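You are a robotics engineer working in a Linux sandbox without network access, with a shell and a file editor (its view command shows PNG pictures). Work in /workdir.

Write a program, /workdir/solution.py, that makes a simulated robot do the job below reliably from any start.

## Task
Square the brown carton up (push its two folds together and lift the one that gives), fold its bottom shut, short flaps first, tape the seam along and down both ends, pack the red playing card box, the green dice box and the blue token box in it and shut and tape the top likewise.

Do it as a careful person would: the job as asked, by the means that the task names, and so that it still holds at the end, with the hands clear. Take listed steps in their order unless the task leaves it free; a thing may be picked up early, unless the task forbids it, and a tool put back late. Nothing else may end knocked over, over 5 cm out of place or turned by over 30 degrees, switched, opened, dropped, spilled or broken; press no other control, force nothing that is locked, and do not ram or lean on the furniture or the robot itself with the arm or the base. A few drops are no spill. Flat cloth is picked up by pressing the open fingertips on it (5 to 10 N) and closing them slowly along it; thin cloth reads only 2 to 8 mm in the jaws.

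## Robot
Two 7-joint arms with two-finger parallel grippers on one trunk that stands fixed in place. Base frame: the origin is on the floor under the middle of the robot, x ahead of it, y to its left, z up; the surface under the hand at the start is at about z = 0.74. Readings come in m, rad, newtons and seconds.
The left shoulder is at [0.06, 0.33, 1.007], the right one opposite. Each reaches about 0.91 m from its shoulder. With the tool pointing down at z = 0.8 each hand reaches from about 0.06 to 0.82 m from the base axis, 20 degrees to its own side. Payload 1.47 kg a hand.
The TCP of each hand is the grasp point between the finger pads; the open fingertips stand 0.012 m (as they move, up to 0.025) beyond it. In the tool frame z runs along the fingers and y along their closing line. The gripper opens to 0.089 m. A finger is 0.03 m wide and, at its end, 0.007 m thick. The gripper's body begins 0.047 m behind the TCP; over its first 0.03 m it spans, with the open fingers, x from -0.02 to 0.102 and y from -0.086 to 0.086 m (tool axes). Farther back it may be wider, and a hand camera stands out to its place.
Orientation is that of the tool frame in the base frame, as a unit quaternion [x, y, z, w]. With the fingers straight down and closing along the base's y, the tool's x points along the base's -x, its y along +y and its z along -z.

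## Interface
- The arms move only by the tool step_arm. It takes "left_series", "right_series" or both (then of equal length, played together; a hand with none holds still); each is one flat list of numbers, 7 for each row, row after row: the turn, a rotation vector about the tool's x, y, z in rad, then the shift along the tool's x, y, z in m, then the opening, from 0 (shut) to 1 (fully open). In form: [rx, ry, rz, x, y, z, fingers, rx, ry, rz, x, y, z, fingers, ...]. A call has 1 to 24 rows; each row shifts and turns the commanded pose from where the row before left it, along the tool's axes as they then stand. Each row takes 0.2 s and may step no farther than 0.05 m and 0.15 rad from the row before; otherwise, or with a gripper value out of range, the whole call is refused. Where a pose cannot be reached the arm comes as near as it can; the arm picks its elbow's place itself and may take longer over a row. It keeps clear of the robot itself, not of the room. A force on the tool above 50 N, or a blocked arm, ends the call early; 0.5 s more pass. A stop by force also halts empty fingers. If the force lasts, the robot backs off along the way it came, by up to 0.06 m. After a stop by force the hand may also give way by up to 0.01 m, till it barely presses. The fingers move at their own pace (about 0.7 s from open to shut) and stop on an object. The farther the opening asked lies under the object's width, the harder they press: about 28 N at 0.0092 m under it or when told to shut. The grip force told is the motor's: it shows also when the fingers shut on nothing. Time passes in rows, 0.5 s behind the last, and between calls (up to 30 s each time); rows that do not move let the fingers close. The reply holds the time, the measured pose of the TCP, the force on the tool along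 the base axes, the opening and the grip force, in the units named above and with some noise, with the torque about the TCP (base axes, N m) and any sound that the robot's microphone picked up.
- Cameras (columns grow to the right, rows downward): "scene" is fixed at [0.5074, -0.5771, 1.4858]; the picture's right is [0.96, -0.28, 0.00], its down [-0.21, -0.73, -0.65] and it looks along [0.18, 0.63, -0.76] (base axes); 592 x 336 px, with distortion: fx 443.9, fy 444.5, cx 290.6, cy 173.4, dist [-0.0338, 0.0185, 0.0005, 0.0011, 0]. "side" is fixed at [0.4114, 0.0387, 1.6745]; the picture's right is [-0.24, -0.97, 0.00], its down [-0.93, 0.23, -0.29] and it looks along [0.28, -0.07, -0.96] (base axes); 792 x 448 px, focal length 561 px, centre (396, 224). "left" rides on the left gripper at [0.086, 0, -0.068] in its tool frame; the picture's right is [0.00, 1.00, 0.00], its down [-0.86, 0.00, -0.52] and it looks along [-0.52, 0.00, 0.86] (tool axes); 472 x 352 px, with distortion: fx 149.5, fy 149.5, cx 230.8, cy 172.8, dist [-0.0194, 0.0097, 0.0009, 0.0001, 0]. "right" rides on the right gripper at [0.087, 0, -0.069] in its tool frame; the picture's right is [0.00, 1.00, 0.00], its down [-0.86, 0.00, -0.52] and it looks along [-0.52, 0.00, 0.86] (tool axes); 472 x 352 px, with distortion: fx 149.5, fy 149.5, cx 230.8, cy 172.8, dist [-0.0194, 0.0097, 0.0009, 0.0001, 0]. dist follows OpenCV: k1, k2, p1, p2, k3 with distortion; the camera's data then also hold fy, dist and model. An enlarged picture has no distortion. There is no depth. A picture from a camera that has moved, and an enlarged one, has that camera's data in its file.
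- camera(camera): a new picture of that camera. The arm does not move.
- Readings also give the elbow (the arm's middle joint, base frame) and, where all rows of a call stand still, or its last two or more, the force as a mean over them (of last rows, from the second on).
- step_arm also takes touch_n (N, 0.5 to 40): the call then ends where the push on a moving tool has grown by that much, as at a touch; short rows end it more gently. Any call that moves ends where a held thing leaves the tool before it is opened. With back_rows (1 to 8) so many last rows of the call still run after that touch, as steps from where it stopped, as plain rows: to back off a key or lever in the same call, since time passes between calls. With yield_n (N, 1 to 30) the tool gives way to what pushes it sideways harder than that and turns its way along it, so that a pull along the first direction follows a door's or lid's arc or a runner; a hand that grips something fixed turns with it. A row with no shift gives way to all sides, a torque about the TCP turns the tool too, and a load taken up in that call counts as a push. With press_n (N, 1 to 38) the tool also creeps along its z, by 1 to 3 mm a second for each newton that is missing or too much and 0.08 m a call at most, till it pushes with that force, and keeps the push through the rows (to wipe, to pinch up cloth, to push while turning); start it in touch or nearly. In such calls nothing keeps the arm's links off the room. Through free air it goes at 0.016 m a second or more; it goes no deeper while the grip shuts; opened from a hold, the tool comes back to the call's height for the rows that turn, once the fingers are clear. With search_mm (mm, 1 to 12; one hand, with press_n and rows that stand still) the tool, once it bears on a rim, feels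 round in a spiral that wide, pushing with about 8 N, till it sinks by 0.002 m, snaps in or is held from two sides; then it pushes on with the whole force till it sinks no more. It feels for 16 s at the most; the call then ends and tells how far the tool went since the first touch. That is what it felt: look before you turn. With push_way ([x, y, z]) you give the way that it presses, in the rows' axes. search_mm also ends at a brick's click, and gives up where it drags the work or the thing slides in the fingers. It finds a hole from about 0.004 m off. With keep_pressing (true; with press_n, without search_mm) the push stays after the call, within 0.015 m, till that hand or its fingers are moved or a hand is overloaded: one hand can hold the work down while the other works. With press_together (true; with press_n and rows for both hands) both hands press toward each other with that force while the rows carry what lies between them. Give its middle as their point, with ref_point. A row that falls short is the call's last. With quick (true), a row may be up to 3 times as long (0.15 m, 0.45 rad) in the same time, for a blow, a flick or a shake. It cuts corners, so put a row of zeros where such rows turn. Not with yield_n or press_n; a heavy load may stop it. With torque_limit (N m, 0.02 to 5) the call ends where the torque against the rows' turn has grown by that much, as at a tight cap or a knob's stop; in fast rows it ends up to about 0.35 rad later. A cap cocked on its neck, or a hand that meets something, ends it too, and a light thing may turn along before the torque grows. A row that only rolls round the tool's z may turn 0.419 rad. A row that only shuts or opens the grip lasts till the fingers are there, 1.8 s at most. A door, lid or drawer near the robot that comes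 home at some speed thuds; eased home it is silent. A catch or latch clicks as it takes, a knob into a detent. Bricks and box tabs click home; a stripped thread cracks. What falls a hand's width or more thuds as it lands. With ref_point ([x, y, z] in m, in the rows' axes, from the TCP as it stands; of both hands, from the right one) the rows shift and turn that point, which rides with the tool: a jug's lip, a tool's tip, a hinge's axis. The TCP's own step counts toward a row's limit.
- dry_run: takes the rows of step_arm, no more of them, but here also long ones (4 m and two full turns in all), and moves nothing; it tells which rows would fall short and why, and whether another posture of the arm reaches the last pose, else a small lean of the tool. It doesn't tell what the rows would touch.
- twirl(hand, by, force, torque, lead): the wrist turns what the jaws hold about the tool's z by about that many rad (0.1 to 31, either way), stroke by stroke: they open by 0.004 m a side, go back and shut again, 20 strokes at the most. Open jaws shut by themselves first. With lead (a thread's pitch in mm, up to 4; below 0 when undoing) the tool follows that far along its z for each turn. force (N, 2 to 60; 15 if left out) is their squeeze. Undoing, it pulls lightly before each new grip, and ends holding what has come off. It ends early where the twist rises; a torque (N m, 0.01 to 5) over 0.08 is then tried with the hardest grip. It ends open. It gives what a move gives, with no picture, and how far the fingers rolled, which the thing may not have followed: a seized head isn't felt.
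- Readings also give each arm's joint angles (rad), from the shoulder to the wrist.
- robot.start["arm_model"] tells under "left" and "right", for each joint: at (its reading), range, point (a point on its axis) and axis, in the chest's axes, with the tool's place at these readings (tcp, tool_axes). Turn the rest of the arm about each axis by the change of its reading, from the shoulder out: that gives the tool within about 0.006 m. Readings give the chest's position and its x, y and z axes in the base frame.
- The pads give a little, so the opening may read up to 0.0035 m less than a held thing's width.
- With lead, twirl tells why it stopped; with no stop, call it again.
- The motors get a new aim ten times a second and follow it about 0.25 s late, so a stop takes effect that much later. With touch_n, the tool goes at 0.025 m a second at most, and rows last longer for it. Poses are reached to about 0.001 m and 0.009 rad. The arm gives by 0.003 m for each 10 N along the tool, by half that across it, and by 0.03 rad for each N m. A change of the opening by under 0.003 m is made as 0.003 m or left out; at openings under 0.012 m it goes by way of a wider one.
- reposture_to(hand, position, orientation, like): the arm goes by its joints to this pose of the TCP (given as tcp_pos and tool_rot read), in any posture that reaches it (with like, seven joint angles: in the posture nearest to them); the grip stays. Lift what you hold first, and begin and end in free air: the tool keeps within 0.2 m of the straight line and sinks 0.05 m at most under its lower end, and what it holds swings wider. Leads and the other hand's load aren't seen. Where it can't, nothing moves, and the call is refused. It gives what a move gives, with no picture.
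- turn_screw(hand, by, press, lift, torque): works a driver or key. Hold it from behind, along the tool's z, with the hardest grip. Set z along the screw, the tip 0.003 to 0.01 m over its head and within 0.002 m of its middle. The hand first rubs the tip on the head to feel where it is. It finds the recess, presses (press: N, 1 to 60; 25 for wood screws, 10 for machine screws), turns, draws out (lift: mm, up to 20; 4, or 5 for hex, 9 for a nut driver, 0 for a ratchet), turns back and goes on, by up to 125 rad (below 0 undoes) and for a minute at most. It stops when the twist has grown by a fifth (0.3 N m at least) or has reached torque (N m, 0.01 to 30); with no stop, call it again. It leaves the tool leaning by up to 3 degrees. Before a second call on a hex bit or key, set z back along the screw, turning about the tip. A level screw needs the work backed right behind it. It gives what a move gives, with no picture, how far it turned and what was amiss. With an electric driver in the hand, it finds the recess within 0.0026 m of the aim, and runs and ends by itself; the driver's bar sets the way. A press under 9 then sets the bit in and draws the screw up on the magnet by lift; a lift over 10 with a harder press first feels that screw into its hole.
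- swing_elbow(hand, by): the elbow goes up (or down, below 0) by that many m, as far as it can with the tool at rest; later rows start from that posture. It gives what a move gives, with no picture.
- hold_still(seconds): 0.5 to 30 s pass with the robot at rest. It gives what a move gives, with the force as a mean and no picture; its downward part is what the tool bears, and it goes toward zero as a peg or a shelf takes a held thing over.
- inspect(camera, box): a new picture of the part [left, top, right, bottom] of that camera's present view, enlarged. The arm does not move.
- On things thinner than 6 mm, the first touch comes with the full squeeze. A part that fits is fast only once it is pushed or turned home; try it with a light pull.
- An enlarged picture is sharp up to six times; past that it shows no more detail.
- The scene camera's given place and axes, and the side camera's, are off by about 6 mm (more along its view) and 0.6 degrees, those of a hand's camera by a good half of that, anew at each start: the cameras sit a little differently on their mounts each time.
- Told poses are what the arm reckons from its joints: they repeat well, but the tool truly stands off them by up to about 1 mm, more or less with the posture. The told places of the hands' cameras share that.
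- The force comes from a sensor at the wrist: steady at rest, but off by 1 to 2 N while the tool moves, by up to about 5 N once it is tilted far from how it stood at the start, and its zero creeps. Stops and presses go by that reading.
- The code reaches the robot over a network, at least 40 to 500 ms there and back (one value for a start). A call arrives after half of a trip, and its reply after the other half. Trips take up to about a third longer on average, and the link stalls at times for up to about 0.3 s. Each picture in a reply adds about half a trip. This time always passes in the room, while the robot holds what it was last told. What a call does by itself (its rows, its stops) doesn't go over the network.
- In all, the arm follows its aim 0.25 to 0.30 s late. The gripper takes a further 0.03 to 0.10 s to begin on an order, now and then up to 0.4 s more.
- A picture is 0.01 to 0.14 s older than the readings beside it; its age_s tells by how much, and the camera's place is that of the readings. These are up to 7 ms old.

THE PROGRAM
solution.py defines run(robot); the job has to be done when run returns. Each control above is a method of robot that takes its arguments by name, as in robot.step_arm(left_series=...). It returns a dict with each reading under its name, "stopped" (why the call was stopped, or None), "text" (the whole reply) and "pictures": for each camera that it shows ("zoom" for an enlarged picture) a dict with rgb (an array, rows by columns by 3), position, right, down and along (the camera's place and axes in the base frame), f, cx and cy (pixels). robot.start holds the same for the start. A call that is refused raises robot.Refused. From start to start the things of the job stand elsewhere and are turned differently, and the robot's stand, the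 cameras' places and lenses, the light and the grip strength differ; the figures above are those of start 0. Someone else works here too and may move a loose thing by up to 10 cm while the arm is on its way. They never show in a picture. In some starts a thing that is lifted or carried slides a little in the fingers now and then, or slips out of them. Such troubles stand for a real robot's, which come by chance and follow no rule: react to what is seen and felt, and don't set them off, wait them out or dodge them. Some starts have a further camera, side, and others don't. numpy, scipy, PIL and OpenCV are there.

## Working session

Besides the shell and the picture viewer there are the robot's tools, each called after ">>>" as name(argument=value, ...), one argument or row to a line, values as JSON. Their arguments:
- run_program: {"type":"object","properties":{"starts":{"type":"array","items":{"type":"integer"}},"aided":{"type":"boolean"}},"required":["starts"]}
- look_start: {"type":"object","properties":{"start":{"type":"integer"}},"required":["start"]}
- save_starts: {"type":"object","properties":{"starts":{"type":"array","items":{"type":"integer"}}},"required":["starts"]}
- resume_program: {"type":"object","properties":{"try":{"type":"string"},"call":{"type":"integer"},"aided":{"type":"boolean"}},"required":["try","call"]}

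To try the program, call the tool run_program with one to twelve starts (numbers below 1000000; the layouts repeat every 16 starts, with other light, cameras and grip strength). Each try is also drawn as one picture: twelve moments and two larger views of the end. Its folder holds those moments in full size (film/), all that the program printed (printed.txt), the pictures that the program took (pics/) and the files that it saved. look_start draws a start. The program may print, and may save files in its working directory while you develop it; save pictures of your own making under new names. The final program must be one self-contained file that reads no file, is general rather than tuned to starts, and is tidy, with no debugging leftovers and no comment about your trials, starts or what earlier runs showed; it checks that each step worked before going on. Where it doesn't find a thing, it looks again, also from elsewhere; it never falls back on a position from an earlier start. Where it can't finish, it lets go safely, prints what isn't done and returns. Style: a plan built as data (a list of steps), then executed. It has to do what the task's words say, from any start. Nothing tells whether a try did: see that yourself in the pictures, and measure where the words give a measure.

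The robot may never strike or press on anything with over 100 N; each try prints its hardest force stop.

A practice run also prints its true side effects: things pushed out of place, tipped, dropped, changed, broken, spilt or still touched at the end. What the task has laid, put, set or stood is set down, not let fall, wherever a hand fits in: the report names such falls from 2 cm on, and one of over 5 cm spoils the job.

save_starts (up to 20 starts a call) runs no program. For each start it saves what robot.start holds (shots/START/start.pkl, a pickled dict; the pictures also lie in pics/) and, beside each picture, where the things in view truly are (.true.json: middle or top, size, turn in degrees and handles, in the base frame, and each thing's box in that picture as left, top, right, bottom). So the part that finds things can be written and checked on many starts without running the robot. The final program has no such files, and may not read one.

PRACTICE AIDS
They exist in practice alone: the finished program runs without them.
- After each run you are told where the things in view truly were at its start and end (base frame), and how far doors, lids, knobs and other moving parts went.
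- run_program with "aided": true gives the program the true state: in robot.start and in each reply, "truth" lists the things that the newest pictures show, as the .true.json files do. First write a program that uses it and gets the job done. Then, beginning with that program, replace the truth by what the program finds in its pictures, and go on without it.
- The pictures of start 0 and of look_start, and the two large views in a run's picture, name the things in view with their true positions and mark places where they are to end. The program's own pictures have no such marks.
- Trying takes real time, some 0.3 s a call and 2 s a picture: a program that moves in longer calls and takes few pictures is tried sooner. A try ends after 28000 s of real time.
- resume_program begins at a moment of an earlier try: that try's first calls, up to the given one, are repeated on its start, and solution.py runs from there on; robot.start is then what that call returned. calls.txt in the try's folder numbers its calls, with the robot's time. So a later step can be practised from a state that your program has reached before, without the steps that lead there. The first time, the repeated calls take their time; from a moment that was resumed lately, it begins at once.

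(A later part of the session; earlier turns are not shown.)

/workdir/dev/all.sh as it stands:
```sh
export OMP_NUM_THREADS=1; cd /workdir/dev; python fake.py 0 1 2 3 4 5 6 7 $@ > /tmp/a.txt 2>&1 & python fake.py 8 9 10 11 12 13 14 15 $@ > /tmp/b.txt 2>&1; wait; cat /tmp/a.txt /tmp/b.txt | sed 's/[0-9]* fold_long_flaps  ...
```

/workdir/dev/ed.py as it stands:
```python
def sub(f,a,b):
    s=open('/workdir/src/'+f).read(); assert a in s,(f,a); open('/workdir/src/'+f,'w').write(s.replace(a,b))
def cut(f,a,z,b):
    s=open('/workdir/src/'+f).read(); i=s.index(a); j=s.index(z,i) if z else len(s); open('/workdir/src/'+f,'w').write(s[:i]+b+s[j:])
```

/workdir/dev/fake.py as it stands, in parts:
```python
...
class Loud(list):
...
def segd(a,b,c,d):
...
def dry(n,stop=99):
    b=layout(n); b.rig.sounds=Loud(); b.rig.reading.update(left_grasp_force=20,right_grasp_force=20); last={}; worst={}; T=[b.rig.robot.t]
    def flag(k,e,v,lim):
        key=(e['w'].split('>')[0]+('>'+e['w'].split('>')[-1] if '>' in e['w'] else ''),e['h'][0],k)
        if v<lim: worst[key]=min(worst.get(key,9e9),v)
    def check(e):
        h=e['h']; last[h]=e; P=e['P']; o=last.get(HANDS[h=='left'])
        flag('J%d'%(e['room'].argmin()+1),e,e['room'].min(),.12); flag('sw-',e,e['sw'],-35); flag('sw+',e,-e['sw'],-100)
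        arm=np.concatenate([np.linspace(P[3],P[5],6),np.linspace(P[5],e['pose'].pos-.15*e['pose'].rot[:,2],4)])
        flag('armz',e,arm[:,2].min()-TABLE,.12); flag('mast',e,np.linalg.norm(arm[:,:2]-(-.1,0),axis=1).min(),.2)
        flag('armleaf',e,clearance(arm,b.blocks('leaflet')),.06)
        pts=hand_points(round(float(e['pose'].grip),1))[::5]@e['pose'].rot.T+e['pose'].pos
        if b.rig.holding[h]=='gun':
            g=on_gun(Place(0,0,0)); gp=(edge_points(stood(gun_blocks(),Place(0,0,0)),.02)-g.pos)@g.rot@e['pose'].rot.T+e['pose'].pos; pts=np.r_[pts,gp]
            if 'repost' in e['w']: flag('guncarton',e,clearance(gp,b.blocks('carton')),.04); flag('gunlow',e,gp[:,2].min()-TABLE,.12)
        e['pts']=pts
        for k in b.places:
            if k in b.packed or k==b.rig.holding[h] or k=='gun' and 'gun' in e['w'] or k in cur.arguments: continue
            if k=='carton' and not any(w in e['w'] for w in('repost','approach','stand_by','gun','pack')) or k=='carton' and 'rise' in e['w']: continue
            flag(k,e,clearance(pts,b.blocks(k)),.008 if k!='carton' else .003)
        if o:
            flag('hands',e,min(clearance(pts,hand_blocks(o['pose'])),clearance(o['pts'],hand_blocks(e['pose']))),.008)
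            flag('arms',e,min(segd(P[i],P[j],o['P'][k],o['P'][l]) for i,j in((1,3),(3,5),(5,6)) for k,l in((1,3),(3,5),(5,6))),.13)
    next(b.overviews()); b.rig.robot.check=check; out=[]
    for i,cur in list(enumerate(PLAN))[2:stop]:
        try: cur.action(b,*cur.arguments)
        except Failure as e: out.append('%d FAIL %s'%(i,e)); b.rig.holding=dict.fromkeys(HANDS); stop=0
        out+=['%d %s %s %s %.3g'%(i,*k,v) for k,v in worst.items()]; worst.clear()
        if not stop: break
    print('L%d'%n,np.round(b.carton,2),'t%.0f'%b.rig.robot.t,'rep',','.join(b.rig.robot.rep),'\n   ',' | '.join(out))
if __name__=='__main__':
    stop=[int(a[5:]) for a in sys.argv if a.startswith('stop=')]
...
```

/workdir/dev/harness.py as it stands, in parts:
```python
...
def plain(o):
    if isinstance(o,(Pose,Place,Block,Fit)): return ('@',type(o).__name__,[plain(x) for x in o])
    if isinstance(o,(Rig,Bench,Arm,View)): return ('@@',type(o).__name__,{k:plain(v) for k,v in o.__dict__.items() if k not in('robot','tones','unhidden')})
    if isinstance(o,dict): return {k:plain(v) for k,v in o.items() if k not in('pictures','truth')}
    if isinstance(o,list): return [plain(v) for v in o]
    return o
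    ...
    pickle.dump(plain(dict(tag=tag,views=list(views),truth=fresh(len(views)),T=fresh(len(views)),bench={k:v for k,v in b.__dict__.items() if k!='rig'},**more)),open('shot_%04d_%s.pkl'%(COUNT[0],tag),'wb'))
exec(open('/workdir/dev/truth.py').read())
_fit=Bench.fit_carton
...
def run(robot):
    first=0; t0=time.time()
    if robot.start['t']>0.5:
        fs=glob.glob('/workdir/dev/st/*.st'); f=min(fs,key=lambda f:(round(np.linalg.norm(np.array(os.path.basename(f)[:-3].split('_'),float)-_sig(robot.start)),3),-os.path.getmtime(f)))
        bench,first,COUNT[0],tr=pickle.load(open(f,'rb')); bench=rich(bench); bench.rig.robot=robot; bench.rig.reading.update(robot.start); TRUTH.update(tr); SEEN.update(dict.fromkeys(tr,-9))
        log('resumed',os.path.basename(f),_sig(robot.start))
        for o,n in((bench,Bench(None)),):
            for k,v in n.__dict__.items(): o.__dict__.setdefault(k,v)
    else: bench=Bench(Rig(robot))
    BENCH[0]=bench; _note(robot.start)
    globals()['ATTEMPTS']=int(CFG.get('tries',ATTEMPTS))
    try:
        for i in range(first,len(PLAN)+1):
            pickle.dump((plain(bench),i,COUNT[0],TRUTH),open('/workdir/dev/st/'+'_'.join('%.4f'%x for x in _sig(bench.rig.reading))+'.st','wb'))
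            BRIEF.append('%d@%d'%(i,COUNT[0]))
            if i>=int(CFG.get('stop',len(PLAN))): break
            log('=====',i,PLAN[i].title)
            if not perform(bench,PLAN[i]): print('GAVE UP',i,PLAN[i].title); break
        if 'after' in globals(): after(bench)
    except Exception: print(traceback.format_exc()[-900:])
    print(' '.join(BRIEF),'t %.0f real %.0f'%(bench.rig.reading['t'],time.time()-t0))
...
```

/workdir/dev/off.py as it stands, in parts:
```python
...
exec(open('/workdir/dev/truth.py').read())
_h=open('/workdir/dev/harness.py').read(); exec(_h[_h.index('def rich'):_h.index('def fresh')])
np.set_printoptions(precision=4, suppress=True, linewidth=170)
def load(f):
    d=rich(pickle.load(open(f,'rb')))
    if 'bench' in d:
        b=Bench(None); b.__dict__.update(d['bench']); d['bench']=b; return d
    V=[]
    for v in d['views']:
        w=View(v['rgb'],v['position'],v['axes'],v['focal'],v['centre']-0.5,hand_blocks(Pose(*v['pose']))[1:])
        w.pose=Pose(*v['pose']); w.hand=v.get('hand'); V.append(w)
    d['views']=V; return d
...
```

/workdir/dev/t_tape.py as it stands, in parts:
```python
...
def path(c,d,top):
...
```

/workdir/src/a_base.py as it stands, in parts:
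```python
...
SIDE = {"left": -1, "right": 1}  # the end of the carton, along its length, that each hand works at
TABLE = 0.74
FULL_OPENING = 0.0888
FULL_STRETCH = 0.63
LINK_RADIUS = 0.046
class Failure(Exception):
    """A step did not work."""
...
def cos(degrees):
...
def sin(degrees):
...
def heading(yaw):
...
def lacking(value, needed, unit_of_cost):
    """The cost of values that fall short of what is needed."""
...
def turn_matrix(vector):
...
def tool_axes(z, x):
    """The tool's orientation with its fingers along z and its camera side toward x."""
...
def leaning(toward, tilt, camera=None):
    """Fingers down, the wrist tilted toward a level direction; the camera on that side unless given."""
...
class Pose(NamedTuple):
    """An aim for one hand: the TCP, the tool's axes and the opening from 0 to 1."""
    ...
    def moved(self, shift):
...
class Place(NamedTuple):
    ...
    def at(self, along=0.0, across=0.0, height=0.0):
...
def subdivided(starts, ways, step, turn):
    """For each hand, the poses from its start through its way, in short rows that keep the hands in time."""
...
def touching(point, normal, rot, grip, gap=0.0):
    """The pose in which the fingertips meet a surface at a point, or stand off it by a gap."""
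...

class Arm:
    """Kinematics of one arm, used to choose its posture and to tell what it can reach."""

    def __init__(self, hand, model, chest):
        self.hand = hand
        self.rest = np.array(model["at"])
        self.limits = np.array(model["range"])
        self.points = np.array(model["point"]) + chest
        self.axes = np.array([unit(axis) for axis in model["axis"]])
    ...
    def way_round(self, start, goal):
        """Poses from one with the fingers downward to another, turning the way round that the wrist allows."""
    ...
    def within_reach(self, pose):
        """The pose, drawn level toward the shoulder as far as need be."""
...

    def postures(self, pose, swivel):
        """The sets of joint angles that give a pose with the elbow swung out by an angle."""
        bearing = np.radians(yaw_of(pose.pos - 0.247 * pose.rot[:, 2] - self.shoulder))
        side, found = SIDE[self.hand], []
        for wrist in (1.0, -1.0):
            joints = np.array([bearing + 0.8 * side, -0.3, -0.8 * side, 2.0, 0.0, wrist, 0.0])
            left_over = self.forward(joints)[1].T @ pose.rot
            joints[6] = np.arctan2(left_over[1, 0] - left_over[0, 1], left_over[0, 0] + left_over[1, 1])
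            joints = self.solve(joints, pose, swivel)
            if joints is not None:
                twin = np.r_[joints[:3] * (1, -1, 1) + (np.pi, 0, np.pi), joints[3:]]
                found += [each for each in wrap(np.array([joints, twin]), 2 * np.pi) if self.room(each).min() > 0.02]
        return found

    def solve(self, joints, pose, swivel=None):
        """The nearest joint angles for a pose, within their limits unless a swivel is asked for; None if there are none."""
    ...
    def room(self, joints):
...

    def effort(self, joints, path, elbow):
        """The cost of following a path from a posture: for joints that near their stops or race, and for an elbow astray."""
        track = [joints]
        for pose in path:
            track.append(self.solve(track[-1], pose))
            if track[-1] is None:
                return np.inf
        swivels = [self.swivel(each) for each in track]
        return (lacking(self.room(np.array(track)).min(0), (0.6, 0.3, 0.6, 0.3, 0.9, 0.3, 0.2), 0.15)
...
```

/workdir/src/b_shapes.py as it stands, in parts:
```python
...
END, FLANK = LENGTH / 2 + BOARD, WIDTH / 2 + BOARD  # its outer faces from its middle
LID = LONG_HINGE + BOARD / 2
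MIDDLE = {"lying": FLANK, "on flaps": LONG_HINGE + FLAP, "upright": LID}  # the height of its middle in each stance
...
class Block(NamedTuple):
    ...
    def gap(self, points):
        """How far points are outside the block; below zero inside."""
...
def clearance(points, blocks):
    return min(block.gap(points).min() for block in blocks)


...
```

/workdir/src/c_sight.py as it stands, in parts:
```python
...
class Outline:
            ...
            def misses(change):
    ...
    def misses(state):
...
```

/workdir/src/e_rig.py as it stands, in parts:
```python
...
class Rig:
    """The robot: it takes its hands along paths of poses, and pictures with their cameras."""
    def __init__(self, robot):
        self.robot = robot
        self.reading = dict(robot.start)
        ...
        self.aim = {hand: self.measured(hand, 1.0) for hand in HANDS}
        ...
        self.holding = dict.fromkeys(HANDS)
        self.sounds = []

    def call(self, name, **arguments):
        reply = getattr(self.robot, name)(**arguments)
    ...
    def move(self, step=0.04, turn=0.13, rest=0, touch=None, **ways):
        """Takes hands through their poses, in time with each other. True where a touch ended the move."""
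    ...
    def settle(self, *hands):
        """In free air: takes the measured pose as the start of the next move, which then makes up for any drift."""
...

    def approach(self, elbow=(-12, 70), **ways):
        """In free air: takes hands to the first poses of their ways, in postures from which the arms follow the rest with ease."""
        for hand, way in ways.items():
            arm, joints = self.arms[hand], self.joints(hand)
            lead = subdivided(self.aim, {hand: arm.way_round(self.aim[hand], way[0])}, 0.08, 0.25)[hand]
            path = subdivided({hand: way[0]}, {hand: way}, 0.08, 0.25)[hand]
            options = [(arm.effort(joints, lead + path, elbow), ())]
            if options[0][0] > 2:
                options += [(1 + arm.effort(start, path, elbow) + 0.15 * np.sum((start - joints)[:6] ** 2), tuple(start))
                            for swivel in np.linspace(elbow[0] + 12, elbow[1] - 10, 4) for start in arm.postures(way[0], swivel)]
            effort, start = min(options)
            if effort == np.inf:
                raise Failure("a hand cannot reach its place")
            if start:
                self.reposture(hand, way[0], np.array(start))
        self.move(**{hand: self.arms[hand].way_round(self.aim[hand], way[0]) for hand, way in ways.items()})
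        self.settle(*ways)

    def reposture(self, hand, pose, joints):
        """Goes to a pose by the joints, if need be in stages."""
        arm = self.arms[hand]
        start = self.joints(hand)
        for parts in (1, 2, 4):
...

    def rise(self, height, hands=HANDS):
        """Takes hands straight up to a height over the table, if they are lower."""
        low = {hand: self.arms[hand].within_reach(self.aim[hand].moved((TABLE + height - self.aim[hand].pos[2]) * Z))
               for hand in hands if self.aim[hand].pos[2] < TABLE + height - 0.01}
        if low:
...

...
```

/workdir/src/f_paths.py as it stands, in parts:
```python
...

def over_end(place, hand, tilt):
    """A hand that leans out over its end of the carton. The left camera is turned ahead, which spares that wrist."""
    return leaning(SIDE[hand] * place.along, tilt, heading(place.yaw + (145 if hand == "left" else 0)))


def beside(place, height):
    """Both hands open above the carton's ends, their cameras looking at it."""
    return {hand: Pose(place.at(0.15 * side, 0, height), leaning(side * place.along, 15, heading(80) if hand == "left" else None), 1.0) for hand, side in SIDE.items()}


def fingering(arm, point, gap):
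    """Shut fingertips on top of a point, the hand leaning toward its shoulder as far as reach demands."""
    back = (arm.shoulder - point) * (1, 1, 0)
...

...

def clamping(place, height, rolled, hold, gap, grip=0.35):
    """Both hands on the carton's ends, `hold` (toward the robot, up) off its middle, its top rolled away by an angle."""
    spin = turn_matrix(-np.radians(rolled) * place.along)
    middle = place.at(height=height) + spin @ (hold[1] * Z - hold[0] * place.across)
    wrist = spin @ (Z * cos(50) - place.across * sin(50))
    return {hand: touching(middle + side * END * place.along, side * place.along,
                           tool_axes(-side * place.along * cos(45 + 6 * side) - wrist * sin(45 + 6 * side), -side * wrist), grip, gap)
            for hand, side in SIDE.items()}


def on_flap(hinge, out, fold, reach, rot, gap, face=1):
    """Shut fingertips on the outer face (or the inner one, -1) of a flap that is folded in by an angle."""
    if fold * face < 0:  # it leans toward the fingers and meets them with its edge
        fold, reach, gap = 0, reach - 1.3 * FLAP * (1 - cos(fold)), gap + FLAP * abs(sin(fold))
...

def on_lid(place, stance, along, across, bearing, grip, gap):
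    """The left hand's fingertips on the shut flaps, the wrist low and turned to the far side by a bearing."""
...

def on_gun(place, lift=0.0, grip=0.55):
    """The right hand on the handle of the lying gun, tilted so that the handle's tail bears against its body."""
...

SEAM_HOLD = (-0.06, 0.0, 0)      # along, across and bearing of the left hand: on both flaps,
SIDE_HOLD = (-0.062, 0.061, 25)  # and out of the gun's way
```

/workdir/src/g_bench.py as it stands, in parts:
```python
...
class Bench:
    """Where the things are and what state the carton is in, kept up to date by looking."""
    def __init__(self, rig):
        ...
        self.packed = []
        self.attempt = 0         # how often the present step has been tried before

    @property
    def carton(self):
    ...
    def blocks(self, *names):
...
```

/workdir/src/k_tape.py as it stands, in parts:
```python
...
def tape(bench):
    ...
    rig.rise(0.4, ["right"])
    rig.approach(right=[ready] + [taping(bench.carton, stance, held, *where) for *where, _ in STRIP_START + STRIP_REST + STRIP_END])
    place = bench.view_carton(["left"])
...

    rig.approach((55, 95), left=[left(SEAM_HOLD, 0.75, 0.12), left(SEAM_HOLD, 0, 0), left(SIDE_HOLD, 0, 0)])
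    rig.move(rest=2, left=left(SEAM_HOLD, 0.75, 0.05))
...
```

```bash
cd /workdir/dev; cat > /tmp/e.py <<'E'
import sys; sys.path.insert(0,'/workdir/dev')
from ed import *
cut('a_base.py','    def effort(self',None,'''    def effort(self, joints, path, elbow, obstacles):
        """The cost of following a path from a posture: for joints that near their stops or race, an elbow astray, and near misses."""
        track = [joints]
        for pose in path:
            track.append(self.solve(track[-1], pose))
            if track[-1] is None:
                return np.inf
        swivels = [self.swivel(each) for each in track]
        links = np.concatenate([self.links(each) for each in track])
        return (lacking(self.room(np.array(track)).min(0), (0.6, 0.3, 0.6, 0.3, 1.1, 0.3, 0.3), 0.15)
                + lacking([min(swivels) - elbow[0], elbow[1] - max(swivels)], 0, 12)
                + lacking(0.5, np.abs(np.diff(track, axis=0)).max(), 0.2)
                + lacking(clearance(links, obstacles) - LINK_RADIUS, 0.03, 0.006))
''')
sub('b_shapes.py','return min(block.gap(points).min() for block in blocks)','return min((block.gap(points).min() for block in blocks), default=1.0)')
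cut('e_rig.py','    def approach(self','    def reposture','''    def approach(self, elbow=(-12, 70), **ways):
        """In free air: takes hands to the first poses of their ways, in postures from which the arms follow the rest with ease."""
        for hand, way in ways.items():
            arm, joints = self.arms[hand], self.joints(hand)
            high = arm.lifted(way[0], FREE_AIR)
            effort = partial(arm.effort, elbow=elbow, obstacles=self.obstacles())
            direct, anew = (subdivided({hand: start}, {hand: lead + way}, 0.08, 0.25)[hand]
                            for start, lead in ((self.aim[hand], arm.way_round(self.aim[hand], way[0])), (high, [])))
            options = [(effort(joints, direct), ())]
            if options[0][0] > 2:
                options += [(2 + effort(start, anew) + 0.15 * np.sum((start - joints)[:6] ** 2), tuple(start))
                            for swivel in np.linspace(elbow[0], elbow[1] - 10, 5) for start in arm.postures(high, swivel)]
            cost, start = min(options)
            if cost == np.inf:
                raise Failure("a hand cannot reach its place")
            if start:
                self.rise(FREE_AIR, [hand])
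                self.reposture(hand, high, np.array(start))
        self.move(**{hand: self.arms[hand].way_round(self.aim[hand], way[0]) for hand, way in ways.items()})
        self.settle(*ways)

''')
sub('e_rig.py','''        low = {hand: self.arms[hand].within_reach(self.aim[hand].moved((TABLE + height - self.aim[hand].pos[2]) * Z))
               for hand in hands if self.aim[hand].pos[2] < TABLE + height - 0.01}''','''        low = {hand: self.arms[hand].lifted(self.aim[hand], height) for hand in hands if self.aim[hand].pos[2] < TABLE + height - 0.01}''')
sub('a_base.py','''    def postures(self''','''    def lifted(self, pose, height):
        """The pose at no less than a height over the table, and within reach."""
        return self.within_reach(pose.moved(max(TABLE + height - pose.pos[2], 0) * Z))

    def postures(self''')
sub('a_base.py','FULL_OPENING = ','FREE_AIR = 0.3  # from this height over the table on, a hand may swing freely\nFULL_OPENING = ')
sub('e_rig.py','''        self.sounds = []
''','''        self.sounds = []
        self.obstacles = list  # gives the blocks that the arms keep away from
''')
sub('g_bench.py','''        self.attempt = 0         # how often the present step has been tried before
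''','''        self.attempt = 0         # how often the present step has been tried before
        rig.obstacles = partial(self.blocks, "carton", "leaflet")
''')
cut('f_paths.py','def on_lid','def on_gun','''def on_lid(place, stance, along, across, bearing, tilt, grip, gap):
    """The left hand's fingertips on the shut flaps, the wrist tilted to the left and turned to the far side by a bearing."""
    return touching(place.at(along, across, MIDDLE[stance] + LID), Z, leaning(heading(place.yaw + 180 - bearing), tilt), grip, gap)


''')
cut('f_paths.py','SEAM_HOLD = ',None,'''SEAM_HOLD = (-0.06, 0.0, 0, 32)      # along, across, bearing and tilt of the left hand: on both flaps,
SIDE_HOLD = (-0.062, 0.061, 25, 50)  # and out of the gun's way
''')
sub('k_tape.py','rig.approach((55, 95), left=','rig.approach((0, 85), left=')
sub('k_tape.py','rig.approach(right=[ready]','rig.approach((-5, 65), right=[ready]')
s=open('/workdir/dev/fake.py').read()
s=s.replace("flag('armleaf',e,clearance(arm,b.blocks('leaflet')),.06)","e['L']=b.rig.arms[h].links(e['q']); flag('armleaf',e,clearance(e['L'],b.blocks('leaflet'))-LINK_RADIUS,.015); flag('armcarton',e,clearance(e['L'],b.blocks('carton'))-LINK_RADIUS,.015)")
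s=s.replace("min(segd(P[i],P[j],o['P'][k],o['P'][l]) for i,j in((1,3),(3,5),(5,6)) for k,l in((1,3),(3,5),(5,6))),.13)","np.linalg.norm(e['L'][:,None]-o['L'],axis=-1).min()-2*LINK_RADIUS,.03)")
s=s.replace("print('L%d'%n,np.round(b.carton,2),'t%.0f'%b.rig.robot.t,'rep',','.join(b.rig.robot.rep),'\\n   ',' | '.join(out))","print('L%d'%n,np.round(b.carton,2),'t%.0f'%b.rig.robot.t,'rep',','.join(b.rig.robot.rep) if 'r' in sys.argv else len(b.rig.robot.rep),' | '.join(out))")
open('/workdir/dev/fake.py','w').write(s)
s=open('/workdir/dev/harness.py').read()
s=s.replace("not in('robot','tones','unhidden')","not in('robot','tones','unhidden','obstacles')").replace("for o,n in((bench,Bench(None)),):","for o,n in((bench,Bench(bench.rig)),):").replace("    else: bench=Bench(Rig(robot))","        bench.rig.obstacles=partial(bench.blocks,'carton','leaflet')\n    else: bench=Bench(Rig(robot))")
open('/workdir/dev/harness.py','w').write(s)
s=open('/workdir/dev/off.py').read()
s=s.replace("b=Bench(None)","b=Bench(object.__new__(Rig))")
open('/workdir/dev/off.py','w').write(s)
E
python /tmp/e.py; time bash all.sh r stop=14
```

```text
L0 [  0.52  -0.2  -84.  ] t319 rep make_rL,squareL,rollL,fold_sL,tapeR,tapeL,tapeL,returnR,rollL,rollL,spreadL,spreadR 5 roll l armcarton -0.0387 | 6 fold_short_flaps>bend_flaps l arms -0.0542 | 6 fold_short_flaps>bend_flaps r arms -0.0519 | 6 fold_short_flaps>bend_flaps l armcarton 0.0132 | 6 fold_short_flaps>rise l arms 0.00318 | 6 fold_short_flaps>rise r arms -0.0129 | 7 fold_long_flaps>bend_flaps l arms -0.0178 | 7 fold_long_flaps>bend_flaps r arms -0.0166 | 7 fold_long_flaps>rise l arms 0.0159 | 7 fold_long_flaps>approach l arms 0.0197 | 7 fold_long_flaps>approach r arms 0.0266 | 9 tape>reposture l J7 0.0841 | 9 tape>approach l J7 0.0842 | 9 tape l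 J7 0.0393 | 11 roll l armcarton -0.0042 | 12 roll l armcarton -0.0416 | 13 spread_flaps>reposture l arms -0.0162 | 13 spread_flaps>rise r arms -0.0123 | 13 spread_flaps>reposture r arms -0.0667 | 13 spread_flaps>reposture r hands -0.00646 | 13 spread_flaps>approach l hands 0.00105 | 13 spread_flaps>approach l arms -0.0449 | 13 spread_flaps>approach r hands -0.00089 | 13 spread_flaps>approach r arms -0.0572 | 13 spread_flaps>bend_flaps l arms -0.0194 | 13 spread_flaps>bend_flaps r arms -0.0246 | 13 spread_flaps>rise l arms -0.018
   SHORT tape left [ 0.3  1.4  1.7  0.4  2.3 -1.4 -1.1]
L1 [  0.46  -0.19 -75.6 ] t212 rep make_rL,squareL,rollL,rollR,rollL,fold_sL,fold_lL,tapeR,tapeL 5 roll l sw- -36.4 | 5 roll l J6 0.0768 | 5 roll>rise l J6 0.0431 | 6 fold_short_flaps>bend_flaps r arms -0.0655 | 6 fold_short_flaps>bend_flaps l arms -0.0668 | 6 fold_short_flaps>bend_flaps l armcarton 0.0132 | 6 fold_short_flaps>rise l arms -0.0182 | 6 fold_short_flaps>rise r arms -0.0234 | 6 fold_short_flaps>approach l arms 0.00544 | 6 fold_short_flaps>approach r arms 0.0232 | 7 fold_long_flaps>bend_flaps l armcarton 0.0149 | 7 fold_long_flaps>bend_flaps r arms 0.0268 | 7 fold_long_flaps>bend_flaps l arms 0.0268 | 9 FAIL a hand cannot reach its place | 9 tape l sw- -86
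L2 [  0.49  -0.15 -76.8 ] t320 rep make_rL,squareL,rollL,rollL,fold_sL,fold_lL,fold_lL,returnR,rollL,rollL,rollL,rollL,spreadL 3 make_room>reposture l arms 0.0113 | 3 make_room>approach r arms 0.0295 | 5 roll l J6 0 | 5 roll l armleaf -0.00471 | 5 roll>rise l J6 0 | 6 fold_short_flaps>bend_flaps r arms -0.0797 | 6 fold_short_flaps>bend_flaps l arms -0.0792 | 6 fold_short_flaps>bend_flaps l armcarton 0.0132 | 6 fold_short_flaps>rise l arms -0.0161 | 6 fold_short_flaps>rise r arms -0.0283 | 6 fold_short_flaps>approach l arms 0.0118 | 6 fold_short_flaps>approach r arms 0.0261 | 7 fold_long_flaps>reposture l arms -0.0486 | 7 fold_long_flaps>approach l arms -0.0315 | 7 fold_long_flaps>approach r arms -0.0314 | 7 fold_long_flaps>bend_flaps l arms -0.0868 | 7 fold_long_flaps>bend_flaps r arms -0.0857 | 7 fold_long_flaps>rise l arms -0.0501 | 7 fold_long_flaps>rise r arms -0.0673 | 7 fold_long_flaps>reposture l hands -0.00194 | 9 tape>roll_along r arms -0.0252 | 9 tape r arms -0.00194 | 9 tape l arms 0.00315 | 11 roll l armleaf 0.00256 | 12 roll>reposture l armcarton -0.0414 | 12 roll>reposture l carton -0.00113 | 13 spread_flaps>reposture l arms -0.0319 | 13 spread_flaps>approach l arms -0.0481 | 13 spread_flaps>approach r arms -0.0572 | 13 spread_flaps>bend_flaps l arms 0.0177 | 13 spread_flaps>bend_flaps r arms -0.00803 | 13 spread_flaps>rise l arms 0.0126 | 13 spread_flaps>rise r arms 0.0295
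L3 [  0.47  -0.28 -84.  ] t293 rep squareL,rollL,fold_sL,fold_lL,tapeR,returnR,rollL,rollL,rollL,spreadL 5 roll l armcarton 0.00245 | 6 fold_short_flaps>bend_flaps r arms -0.0608 | 6 fold_short_flaps>bend_flaps l arms -0.0601 | 6 fold_short_flaps>bend_flaps l armcarton 0.0132 | 6 fold_short_flaps>rise l arms -0.0125 | 6 fold_short_flaps>rise r arms -0.0193 | 6 fold_short_flaps>approach l arms 0.0165 | 7 fold_long_flaps>bend_flaps l arms -0.00543 | 7 fold_long_flaps>bend_flaps r arms -0.00543 | 7 fold_long_flaps>rise l arms 0.0224 | 7 fold_long_flaps>approach l arms 0.0168 | 7 fold_long_flaps>approach r arms 0.0261 | 9 tape>approach l J7 0.0512 | 9 tape l J7 0 | 11 roll>reposture l armcarton 0.000232 | 11 roll>rise l J6 0.11 | 12 roll>reposture l armcarton 0.00297 | 12 roll l armcarton -0.0464 | 13 spread_flaps>reposture l arms -0.0512 | 13 spread_flaps>approach l arms -0.0697 | 13 spread_flaps>approach r arms -0.0763 | 13 spread_flaps>bend_flaps l arms -0.00778 | 13 spread_flaps>bend_flaps r arms -0.0322 | 13 spread_flaps>rise l arms -0.0254 | 13 spread_flaps>rise r arms -0.00386
   SHORT tape left [ 0.3  1.4  1.7  0.4  2.3 -1.4 -1.1]
L4 [  0.46  -0.21 -76.8 ] t211 rep make_rL,squareL,rollL,rollL,fold_sL,fold_lL,take_gR,tapeL 5 roll l J6 0.0998 | 5 roll>rise l J6 0.0604 | 6 fold_short_flaps>bend_flaps l arms -0.0703 | 6 fold_short_flaps>bend_flaps r arms -0.0681 | 6 fold_short_flaps>bend_flaps l armcarton 0.0132 | 6 fold_short_flaps>rise l arms -0.0106 | 6 fold_short_flaps>rise r arms -0.0243 | 6 fold_short_flaps>approach l arms 0.0137 | 6 fold_short_flaps>approach r arms 0.0272 | 7 fold_long_flaps>bend_flaps r arms 0.0231 | 7 fold_long_flaps>bend_flaps l arms 0.0231 | 9 FAIL a hand cannot reach its place | 9 tape l sw- -86.4
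L5 [  0.46  -0.33 -88.8 ] t313 rep make_rL,squareR,rollL,fold_sL,fold_lL,tapeR,rollL,rollL,rollL,spreadL 3 make_room l armcarton 0.000556 | 3 make_room>rise l arms 0.0239 | 5 roll l armcarton -0.031 | 6 fold_short_flaps>bend_flaps l armcarton 0.0132 | 7 fold_long_flaps>reposture l carton -0.00131 | 7 fold_long_flaps>bend_flaps l arms -0.022 | 7 fold_long_flaps>bend_flaps r arms -0.022 | 7 fold_long_flaps>rise l arms 0.00646 | 7 fold_long_flaps>rise r arms 0.0213 | 7 fold_long_flaps>approach l arms 0.00688 | 7 fold_long_flaps>approach r arms 0.0154 | 9 tape l J7 0.106 | 9 tape r J7 0.0856 | 11 roll l armcarton -0.00899 | 12 roll l armcarton -0.0412 | 13 spread_flaps>reposture l arms -0.033 | 13 spread_flaps>approach l arms -0.0687 | 13 spread_flaps>approach r arms -0.0753 | 13 spread_flaps>bend_flaps l arms -0.0238 | 13 spread_flaps>bend_flaps r arms -0.0417 | 13 spread_flaps>rise l arms -0.0441 | 13 spread_flaps>rise r arms -0.0236
L6 [  0.47  -0.27 -82.8 ] t318 rep make_rL,squareL,rollL,rollL,fold_sL,fold_lL,take_gR,returnR,rollL,rollR,rollL,rollL,rollL,spreadL 5 roll>reposture l carton -0.00144 | 5 roll>reposture l armcarton -0.0453 | 5 roll l J6 0.113 | 5 roll>rise l J6 0.0527 | 6 fold_short_flaps>bend_flaps r arms -0.0652 | 6 fold_short_flaps>bend_flaps l arms -0.0641 | 6 fold_short_flaps>bend_flaps l armcarton 0.0132 | 6 fold_short_flaps>rise l arms -0.0153 | 6 fold_short_flaps>rise r arms -0.0214 | 6 fold_short_flaps>approach l arms 0.0127 | 6 fold_short_flaps>approach r arms 0.0292 | 7 fold_long_flaps>approach r arms 0.0273 | 7 fold_long_flaps>bend_flaps r arms -0.000921 | 7 fold_long_flaps>bend_flaps l arms -0.000921 | 7 fold_long_flaps>rise l arms 0.0285 | 7 fold_long_flaps>approach l arms 0.0188 | 9 tape>approach l J7 0.0184 | 9 tape l J7 0 | 9 tape l armcarton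 0.00463 | 11 roll>reposture l armcarton 0.00447 | 12 roll l green 0.00715 | 12 roll>rise l J6 0.104 | 13 spread_flaps>reposture l arms -0.0512 | 13 spread_flaps>approach l arms -0.0684 | 13 spread_flaps>approach r arms -0.0766 | 13 spread_flaps>bend_flaps l arms -0.00524 | 13 spread_flaps>bend_flaps r arms -0.0305 | 13 spread_flaps>rise l arms -0.0221 | 13 spread_flaps>rise r arms -0.00115
   SHORT tape>approach left [-0.3  0.8  1.6  1.7 -0.8  0.9  3.1]
L7 [  0.46  -0.23 -78.  ] t200 rep make_rL,make_rL,rollL,rollL,fold_sL,fold_lL,take_gR 2 clear_work_place>slide_box l red -0.00444 | 2 clear_work_place>slide_box l green -0.00472 | 3 make_room>rise l arms 0.00138 | 3 make_room>rise r arms 0.0234 | 3 make_room>approach l arms 0.0118 | 3 make_room>approach r arms 0.0244 | 4 square l J7 0.1 | 6 fold_short_flaps>bend_flaps l arms -0.0698 | 6 fold_short_flaps>bend_flaps r arms -0.0664 | 6 fold_short_flaps>bend_flaps l armcarton 0.0132 | 6 fold_short_flaps>rise l arms -0.0458 | 6 fold_short_flaps>rise r arms -0.0235 | 6 fold_short_flaps>approach l arms -0.023 | 6 fold_short_flaps>approach r arms -0.00298 | 7 fold_long_flaps>bend_flaps r arms 0.0212 | 7 fold_long_flaps>bend_flaps l arms 0.0212 | 9 FAIL a hand cannot reach its place | 9 tape>approach l J7 0
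L8 [  0.49  -0.28 -86.4 ] t314 rep make_rL,squareL,rollL,fold_sL,fold_lL,take_gR,rollL,rollL,spreadL 5 roll l armcarton -0.0253 | 6 fold_short_flaps>bend_flaps l arms -0.043 | 6 fold_short_flaps>bend_flaps r arms -0.0431 | 6 fold_short_flaps>bend_flaps l armcarton 0.0132 | 6 fold_short_flaps>rise l arms 0.000746 | 6 fold_short_flaps>rise r arms -0.0081 | 6 fold_short_flaps>approach l arms 0.0203 | 6 fold_short_flaps>approach r arms 0.0266 | 7 fold_long_flaps>bend_flaps l arms -0.0204 | 7 fold_long_flaps>bend_flaps r arms -0.0204 | 7 fold_long_flaps>rise l arms 0.0111 | 7 fold_long_flaps>rise r arms 0.0254 | 7 fold_long_flaps>approach l arms 0.00904 | 7 fold_long_flaps>approach r arms 0.0191 | 9 tape l J7 0.113 | 11 roll l armcarton -0.0356 | 12 roll l armcarton -0.0407 | 13 spread_flaps>reposture l arms -0.0374 | 13 spread_flaps>approach l arms -0.0607 | 13 spread_flaps>approach r arms -0.0681 | 13 spread_flaps>bend_flaps l arms -0.0222 | 13 spread_flaps>bend_flaps r arms -0.0327 | 13 spread_flaps>rise l arms -0.0309 | 13 spread_flaps>rise r arms -0.0116
L9 [  0.5   -0.24 -84.  ] t303 rep make_rL,squareL,rollL,fold_sL,tapeR,returnR,rollL,rollL,spreadL 5 roll l armcarton -0.018 | 6 fold_short_flaps>bend_flaps l arms -0.0565 | 6 fold_short_flaps>bend_flaps r arms -0.053 | 6 fold_short_flaps>bend_flaps l armcarton 0.0132 | 6 fold_short_flaps>rise l arms 0.00251 | 6 fold_short_flaps>rise r arms -0.0158 | 7 fold_long_flaps>bend_flaps r arms -0.0131 | 7 fold_long_flaps>bend_flaps l arms -0.0134 | 7 fold_long_flaps>rise l arms 0.0161 | 7 fold_long_flaps>approach l arms 0.0187 | 7 fold_long_flaps>approach r arms 0.029 | 9 tape l J7 0.105 | 9 tape l armcarton 0.0133 | 11 roll l armcarton -0.0356 | 12 roll>reposture l armcarton 0.00465 | 12 roll l armcarton -0.0474 | 13 spread_flaps>reposture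 l arms 0.00574 | 13 spread_flaps>approach l arms -0.0408 | 13 spread_flaps>approach r arms -0.0512 | 13 spread_flaps>bend_flaps l arms -0.0134 | 13 spread_flaps>bend_flaps r arms -0.0286 | 13 spread_flaps>rise l arms -0.0181 | 13 spread_flaps>rise r arms 0.00215
L10 [  0.48  -0.25 -81.6 ] t311 rep make_rL,squareL,rollL,rollL,fold_sL,fold_lL,tapeR,returnR,rollL,rollL,rollL,rollL,spreadL 5 roll>reposture l carton -0.00159 | 5 roll>reposture l armcarton -0.0432 | 5 roll l J6 0.0958 | 5 roll>rise l J6 0.0388 | 6 fold_short_flaps>reposture l carton -0.00038 | 6 fold_short_flaps>bend_flaps l arms -0.07 | 6 fold_short_flaps>bend_flaps r arms -0.065 | 6 fold_short_flaps>bend_flaps l armcarton 0.0132 | 6 fold_short_flaps>rise l arms -0.032 | 6 fold_short_flaps>rise r arms -0.0234 | 6 fold_short_flaps>approach l arms -0.0128 | 6 fold_short_flaps>approach r arms 0.00458 | 7 fold_long_flaps>bend_flaps r arms 0.00222 | 7 fold_long_flaps>bend_flaps l arms 0.00222 | 7 fold_long_flaps>approach l arms 0.0216 | 7 fold_long_flaps>approach r arms 0.0299 | 9 tape>reposture r guncarton 0.000236 | 9 tape>reposture r carton 0.000236 | 9 tape>approach l J7 0.0068 | 9 tape l J7 0 | 9 tape l armcarton -0.00218 | 11 roll>reposture l armcarton -0.00183 | 13 spread_flaps>reposture l arms -0.0476 | 13 spread_flaps>approach l arms -0.0637 | 13 spread_flaps>approach r arms -0.0731 | 13 spread_flaps>bend_flaps l arms -7.63e-05 | 13 spread_flaps>bend_flaps r arms -0.0255 | 13 spread_flaps>rise l arms -0.0156 | 13 spread_flaps>rise r arms 0.00439
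   SHORT tape>approach left [-0.2  0.8  1.5  1.6 -0.8  0.9  3.1]
L11 [  0.47  -0.25 -80.4 ] t158 rep make_rR,make_rL,rollL,rollR,rollL,fold_sL,fold_lL 6 fold_short_flaps>reposture l carton -0.00136 | 6 fold_short_flaps>bend_flaps l arms -0.0719 | 6 fold_short_flaps>bend_flaps r arms -0.0668 | 6 fold_short_flaps>bend_flaps l armcarton 0.0132 | 6 fold_short_flaps>rise l arms -0.0259 | 6 fold_short_flaps>rise r arms -0.0241 | 6 fold_short_flaps>approach l arms -0.00539 | 6 fold_short_flaps>approach r arms 0.0106 | 7 fold_long_flaps>approach r arms 0.0103 | 7 fold_long_flaps>approach l arms 0.0157 | 7 fold_long_flaps>bend_flaps l arms 0.0085 | 7 fold_long_flaps>bend_flaps r arms 0.0085 | 7 fold_long_flaps>rise l arms 0.0179 | 9 FAIL a hand cannot reach its place | 9 tape>approach l J7 0
   SHORT tape left [ 0.5  1.2 -0.6  0.4 -1.7 -1.5 -1.5]
L12 [  0.47  -0.2  -76.8 ] t215 rep make_rL,make_rR,squareL,rollL,rollL,fold_sL,fold_lL,take_gR,tapeR,tapeL 3 make_room>reposture r arms 0.0268 | 5 roll l sw- -35.6 | 5 roll l armleaf -0.045 | 5 roll l J6 0.0515 | 5 roll>rise l J6 0.0133 | 6 fold_short_flaps>bend_flaps l arms -0.0729 | 6 fold_short_flaps>bend_flaps r arms -0.0705 | 6 fold_short_flaps>bend_flaps l armcarton 0.0132 | 6 fold_short_flaps>rise l arms -0.0387 | 6 fold_short_flaps>rise r arms -0.0253 | 6 fold_short_flaps>approach l arms -0.0166 | 6 fold_short_flaps>approach r arms 0.003 | 7 fold_long_flaps>bend_flaps r arms 0.0209 | 7 fold_long_flaps>bend_flaps l arms 0.0209 | 9 FAIL a hand cannot reach its place | 9 tape l sw+ -148
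   SHORT tape>approach left [-0.3  0.8  1.5  1.7 -0.7  0.9  3.1]
L13 [  0.46  -0.24 -79.2 ] t177 rep make_rL,make_rL,squareL,rollL,rollR,rollL,fold_sL,fold_lL 3 make_room l arms -0.0292 | 3 make_room r arms -0.0257 | 3 make_room>rise l arms -0.041 | 3 make_room>rise r arms -0.031 | 3 make_room>approach l arms 0.0258 | 3 make_room>approach r arms 0.0214 | 3 make_room>reposture l arms 0.00989 | 4 square>reposture l J7 0.0751 | 4 square>approach l J7 0 | 4 square l J7 0 | 4 square>break_folds l J7 0 | 4 square l armcarton -0.0389 | 5 roll>reposture l armcarton -0.0351 | 6 fold_short_flaps>reposture l carton -0.000617 | 6 fold_short_flaps>bend_flaps l arms -0.0733 | 6 fold_short_flaps>bend_flaps r arms -0.0688 | 6 fold_short_flaps>bend_flaps l armcarton 0.0132 | 6 fold_short_flaps>rise l arms -0.0315 | 6 fold_short_flaps>rise r arms -0.0247 | 6 fold_short_flaps>approach l arms -0.00966 | 6 fold_short_flaps>approach r arms 0.00763 | 7 fold_long_flaps>approach r arms 0.0155 | 7 fold_long_flaps>approach l arms 0.02 | 7 fold_long_flaps>bend_flaps r arms 0.015 | 7 fold_long_flaps>bend_flaps l arms 0.015 | 7 fold_long_flaps>rise l arms 0.0237 | 9 FAIL a hand cannot reach its place | 9 tape>approach l J7 0
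   SHORT tape left [ 0.3  1.4  1.7  0.4  2.3 -1.4 -1.1]
L14 [  0.46  -0.19 -75.6 ] t210 rep make_rL,squareL,rollL,rollL,fold_sL,fold_lL,take_gR,tapeR,tapeL 3 make_room>reposture l arms -0.000593 | 3 make_room>approach l arms 0.000195 | 3 make_room>approach r arms -0.0113 | 5 roll l sw- -36.5 | 5 roll l J6 0.091 | 5 roll>rise l J6 0.0562 | 6 fold_short_flaps>bend_flaps r arms -0.0656 | 6 fold_short_flaps>bend_flaps l arms -0.0669 | 6 fold_short_flaps>bend_flaps l armcarton 0.0132 | 6 fold_short_flaps>rise l arms -0.0377 | 6 fold_short_flaps>rise r arms -0.0234 | 6 fold_short_flaps>approach l arms -0.0153 | 6 fold_short_flaps>approach r arms 0.00453 | 7 fold_long_flaps>bend_flaps l armcarton 0.0149 | 7 fold_long_flaps>bend_flaps r arms 0.0268 | 7 fold_long_flaps>bend_flaps l arms 0.0268 | 9 FAIL a hand cannot reach its place | 9 tape l sw- -86
   SHORT roll left [-0.7  0.8  1.2  1.9  1.   0.3 -3.1]
L15 [   0.63   -0.11 -101.2 ] t78 rep make_rR,make_rL,rollL,rollR 5 FAIL a hand cannot reach its place | 5 roll>approach l J7 0.0934 | 5 roll l J7 0
real	1m1.146s
user	1m53.033s
sys	0m0.244s
```

```bash
cd /workdir/dev; cat > /tmp/e.py <<'E'
import sys; sys.path.insert(0,'/workdir/dev')
from ed import *
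sub('a_base.py','''lacking(self.room(np.array(track)).min(0), (0.6, 0.3, 0.6, 0.3, 1.1, 0.3, 0.3), 0.15)''','''lacking([np.min(track, 0) - EASY_ANGLES[0], EASY_ANGLES[1] - np.max(track, 0)], 0, 0.12)''')
sub('a_base.py','''class Arm:''','''EASY_ANGLES = np.array([(-2.5, -1.7, -2.5, 0.25, -1.8, -0.6, -2.8), (2.5, 1.7, 2.5, 2.85, 1.8, 2.7, 2.8)])


class Arm:''')
cut('f_paths.py','def over_end','def fingering','''def over_end(place, hand, tilt):
    """A hand that leans out over its end of the carton, its camera on the right."""
    return leaning(SIDE[hand] * place.along, tilt, place.along)


def beside(place, height):
    """Both hands open above the carton's ends, their cameras looking at it."""
    return {"left": Pose(place.at(-0.17, -0.04, height), leaning(-place.along, 15, heading(35)), 1.0),
            "right": Pose(place.at(0.15, 0, height), leaning(place.along, 15), 1.0)}


''')
cut('f_paths.py','def clamping','def on_flap','''def clamping(place, height, rolled, hold, gap, grip=0.35):
    """Both hands on the carton's ends, `hold` (toward the robot, up) off its middle, its top rolled away by an angle.

    The right hand turns the carton with its spread fingers; one corner of the left fingertips is the pivot.
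    """
    spin = turn_matrix(-np.radians(rolled) * place.along)
    middle = place.at(height=height) + spin @ (hold[1] * Z - hold[0] * place.across)
    wrist = spin @ (Z * cos(45) - place.across * sin(45))
    return {"left": touching(middle - END * place.along, -place.along, leaning(-place.along, 42, heading(place.yaw + 130)), 0.0, gap),
            "right": touching(middle + END * place.along, place.along, tool_axes(-place.along * cos(51) - wrist * sin(51), -wrist), grip, gap)}


''')
sub('f_paths.py','leaning(heading(place.yaw + 180 - bearing), tilt), grip, gap)','leaning(heading(place.yaw + 180 - bearing), tilt, Z), grip, gap)')
sub('f_paths.py','SEAM_HOLD = (-0.06, 0.0, 0, 32) ','SEAM_HOLD = (-0.06, 0.0, 0, 36) ')
s=open('/workdir/dev/fake.py').read()
s=s.replace("""key=(e['w'].split('>')[0]+('>'+e['w'].split('>')[-1] if '>' in e['w'] else ''),e['h'][0],k)
        if v<lim: worst[key]=min(worst.get(key,9e9),v)""","""if v<lim: worst[k]=min(worst.get(k,(9e9,)),(v,e['w'].split('>')[-1][:6]+e['h'][0].upper()))""")
s=s.replace("out+=['%d %s %s %s %.3g'%(i,*k,v) for k,v in worst.items()]","out+=['%d %s %s %s'%(i,w,k,'%.1f'%v if k[0] in 'Js' else int(1e3*v)) for k,(v,w) in worst.items()]")
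s=s.replace("b.blocks('carton'))-LINK_RADIUS,.015","b.blocks('carton'))-LINK_RADIUS,.012").replace("2*LINK_RADIUS,.03)","2*LINK_RADIUS,.02)")
open('/workdir/dev/fake.py','w').write(s)
E
python /tmp/e.py; cat > all.sh <<'E'
export OMP_NUM_THREADS=1; cd /workdir/dev; python fake.py 0 1 2 3 4 5 6 7 $@ > /tmp/a.txt 2>&1 & python fake.py 8 9 10 11 12 13 14 15 $@ > /tmp/b.txt 2>&1; wait; cat /tmp/a.txt /tmp/b.txt | cut -c1-330
E
bash all.sh r stop=14
```

```text
L0 [  0.52  -0.12 -88.4 ] t77 rep make_rL,squareL,rollL 5 FAIL a hand cannot reach its place
L1 [  0.45  -0.21 -76.8 ] t314 rep make_rL,squareL,fold_sL,fold_lL,take_gR,tapeR,tapeL,rollL,rollL,rollL 6 bend_fL arms -66 | 6 bend_fR hands 0 | 7 bend_fL arms 17 | 12 rollL armcarton 5 | 13 approaR arms -10
L2 [  0.51  -0.05 -88.4 ] t72 rep make_rL,squareL 3 repostL arms 10 | 5 FAIL a hand cannot reach its place
L3 [  0.46  -0.28 -84.  ] t299 rep squareL,tapeR,tapeL,tapeL,rollL,rollL,rollL,spreadL 6 bend_fR arms -68 | 6 bend_fR hands 1 | 7 bend_fL arms -32 | 11 repostL armcarton -14 | 11 repostL carton -1 | 13 approaR arms -77
L4 [  0.46  -0.21 -78.  ] t312 rep make_rL,squareL,fold_sL,fold_lL,take_gR,tapeR,tapeL,rollL,rollL,rollL 6 bend_fL arms -71 | 6 bend_fR hands 0 | 7 bend_fL arms 11 | 12 rollL armcarton -1 | 12 rollR gun -4 | 13 approaR arms -17
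L5 [  0.47  -0.3  -88.8 ] t356 rep make_rL,rollL,fold_sL,fold_lL,tapeR,tapeL,tapeL,rollL,rollL,spreadL 2 slide_L red -4 | 2 slide_L green -6 | 3 make_rL armcarton 0 | 6 bend_fR hands 1 | 7 bend_fL arms -20 | 13 approaR arms -74
L6 [  0.46  -0.27 -84.  ] t324 rep make_rL,squareL,rollL,fold_sL,fold_lL,take_gR,tapeL,rollL,rollL,rollL,spreadL 6 bend_fR arms -60 | 6 bend_fR hands 0 | 7 bend_fL arms -10 | 11 repostL armcarton -19 | 11 repostL carton 0 | 13 approaR arms -76
L7 [  0.45  -0.22 -78.  ] t370 rep make_rL,make_rL,rollL,fold_sL,fold_lL,take_gR,tapeL,tapeL,rollL,rollL,rollL,rollR 2 slide_L red -4 | 2 slide_L green -4 | 3 riseL arms 1 | 4 squareL J7 0.1 | 6 bend_fL arms -67 | 6 bend_fR hands 0 | 7 bend_fL arms 13 | 12 rollL armcarton 2 | 13 approaR arms -19
L8 [  0.48  -0.28 -87.6 ] t318 rep make_rL,squareL,rollL,fold_sL,take_gR,tapeL,tapeL,rollL,rollL,spreadL 6 bend_fL arms -34 | 6 bend_fR hands 1 | 7 bend_fL arms -16 | 13 approaR arms -75
L9 [  0.49  -0.24 -85.2 ] t306 rep make_rL,squareL,fold_sL,take_gR,returnR,rollL,spreadL 6 bend_fL arms -50 | 6 bend_fR hands 1 | 7 bend_fL arms -23 | 11 rollL armcarton 11 | 13 approaR arms -55
L10 [  0.47  -0.26 -84.  ] t316 rep make_rL,squareL,rollL,fold_sL,tapeR,tapeL,returnR,rollL,rollL,rollL,spreadL 6 bend_fL arms -60 | 6 bend_fR hands 1 | 7 bend_fL arms -13 | 9 repostR guncarton 0 | 9 repostR carton 0 | 11 repostL armcarton -11 | 11 repostL carton -1 | 13 approaR arms -78
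   SHORT roll left [ 0.9  0.6 -0.4  1.9 -1.6 -0.7 -3.1]
L11 [  0.46  -0.25 -81.6 ] t285 rep make_rR,make_rL,rollR,tapeL,rollL,rollL,rollL 5 rollL armcarton 2 | 6 bend_fL arms -62 | 6 bend_fR hands 1 | 7 approaR arms -36 | 9 tapeL sw+ -104.8 | 11 rollL J7 0.1 | 12 FAIL a hand cannot reach its place | 12 rollL J7 0.0
L12 [  0.46  -0.22 -79.2 ] t321 rep make_rL,make_rR,squareL,fold_sL,fold_lL,take_gR,tapeR,tapeL,returnR,rollL,rollL,rollL,rollL 6 bend_fL arms -73 | 6 bend_fR hands 1 | 7 bend_fL arms 5 | 10 repostR arms -26 | 10 repostR gunlow 70 | 10 repostR guncarton 31 | 13 approaR arms -7
   SHORT square>approach left [-0.   0.7  1.3  1.9 -0.7  1.1  3.1]
L13 [  0.33  -0.35 -91.6 ] t42 rep make_rL 3 riseL arms -35 | 4 FAIL a hand cannot reach its place | 4 approaL J7 0.0
L14 [  0.45  -0.21 -76.8 ] t315 rep make_rL,squareL,fold_sL,fold_lL,take_gR,tapeR,tapeL,rollL,rollL,rollL 3 approaR arms -11 | 6 bend_fL arms -66 | 6 bend_fR hands 0 | 7 bend_fL arms 17 | 12 rollL armcarton 5 | 13 approaR arms -10
L15 [   0.63   -0.11 -101.2 ] t71 rep make_rR,make_rL 5 FAIL a hand cannot reach its place
```

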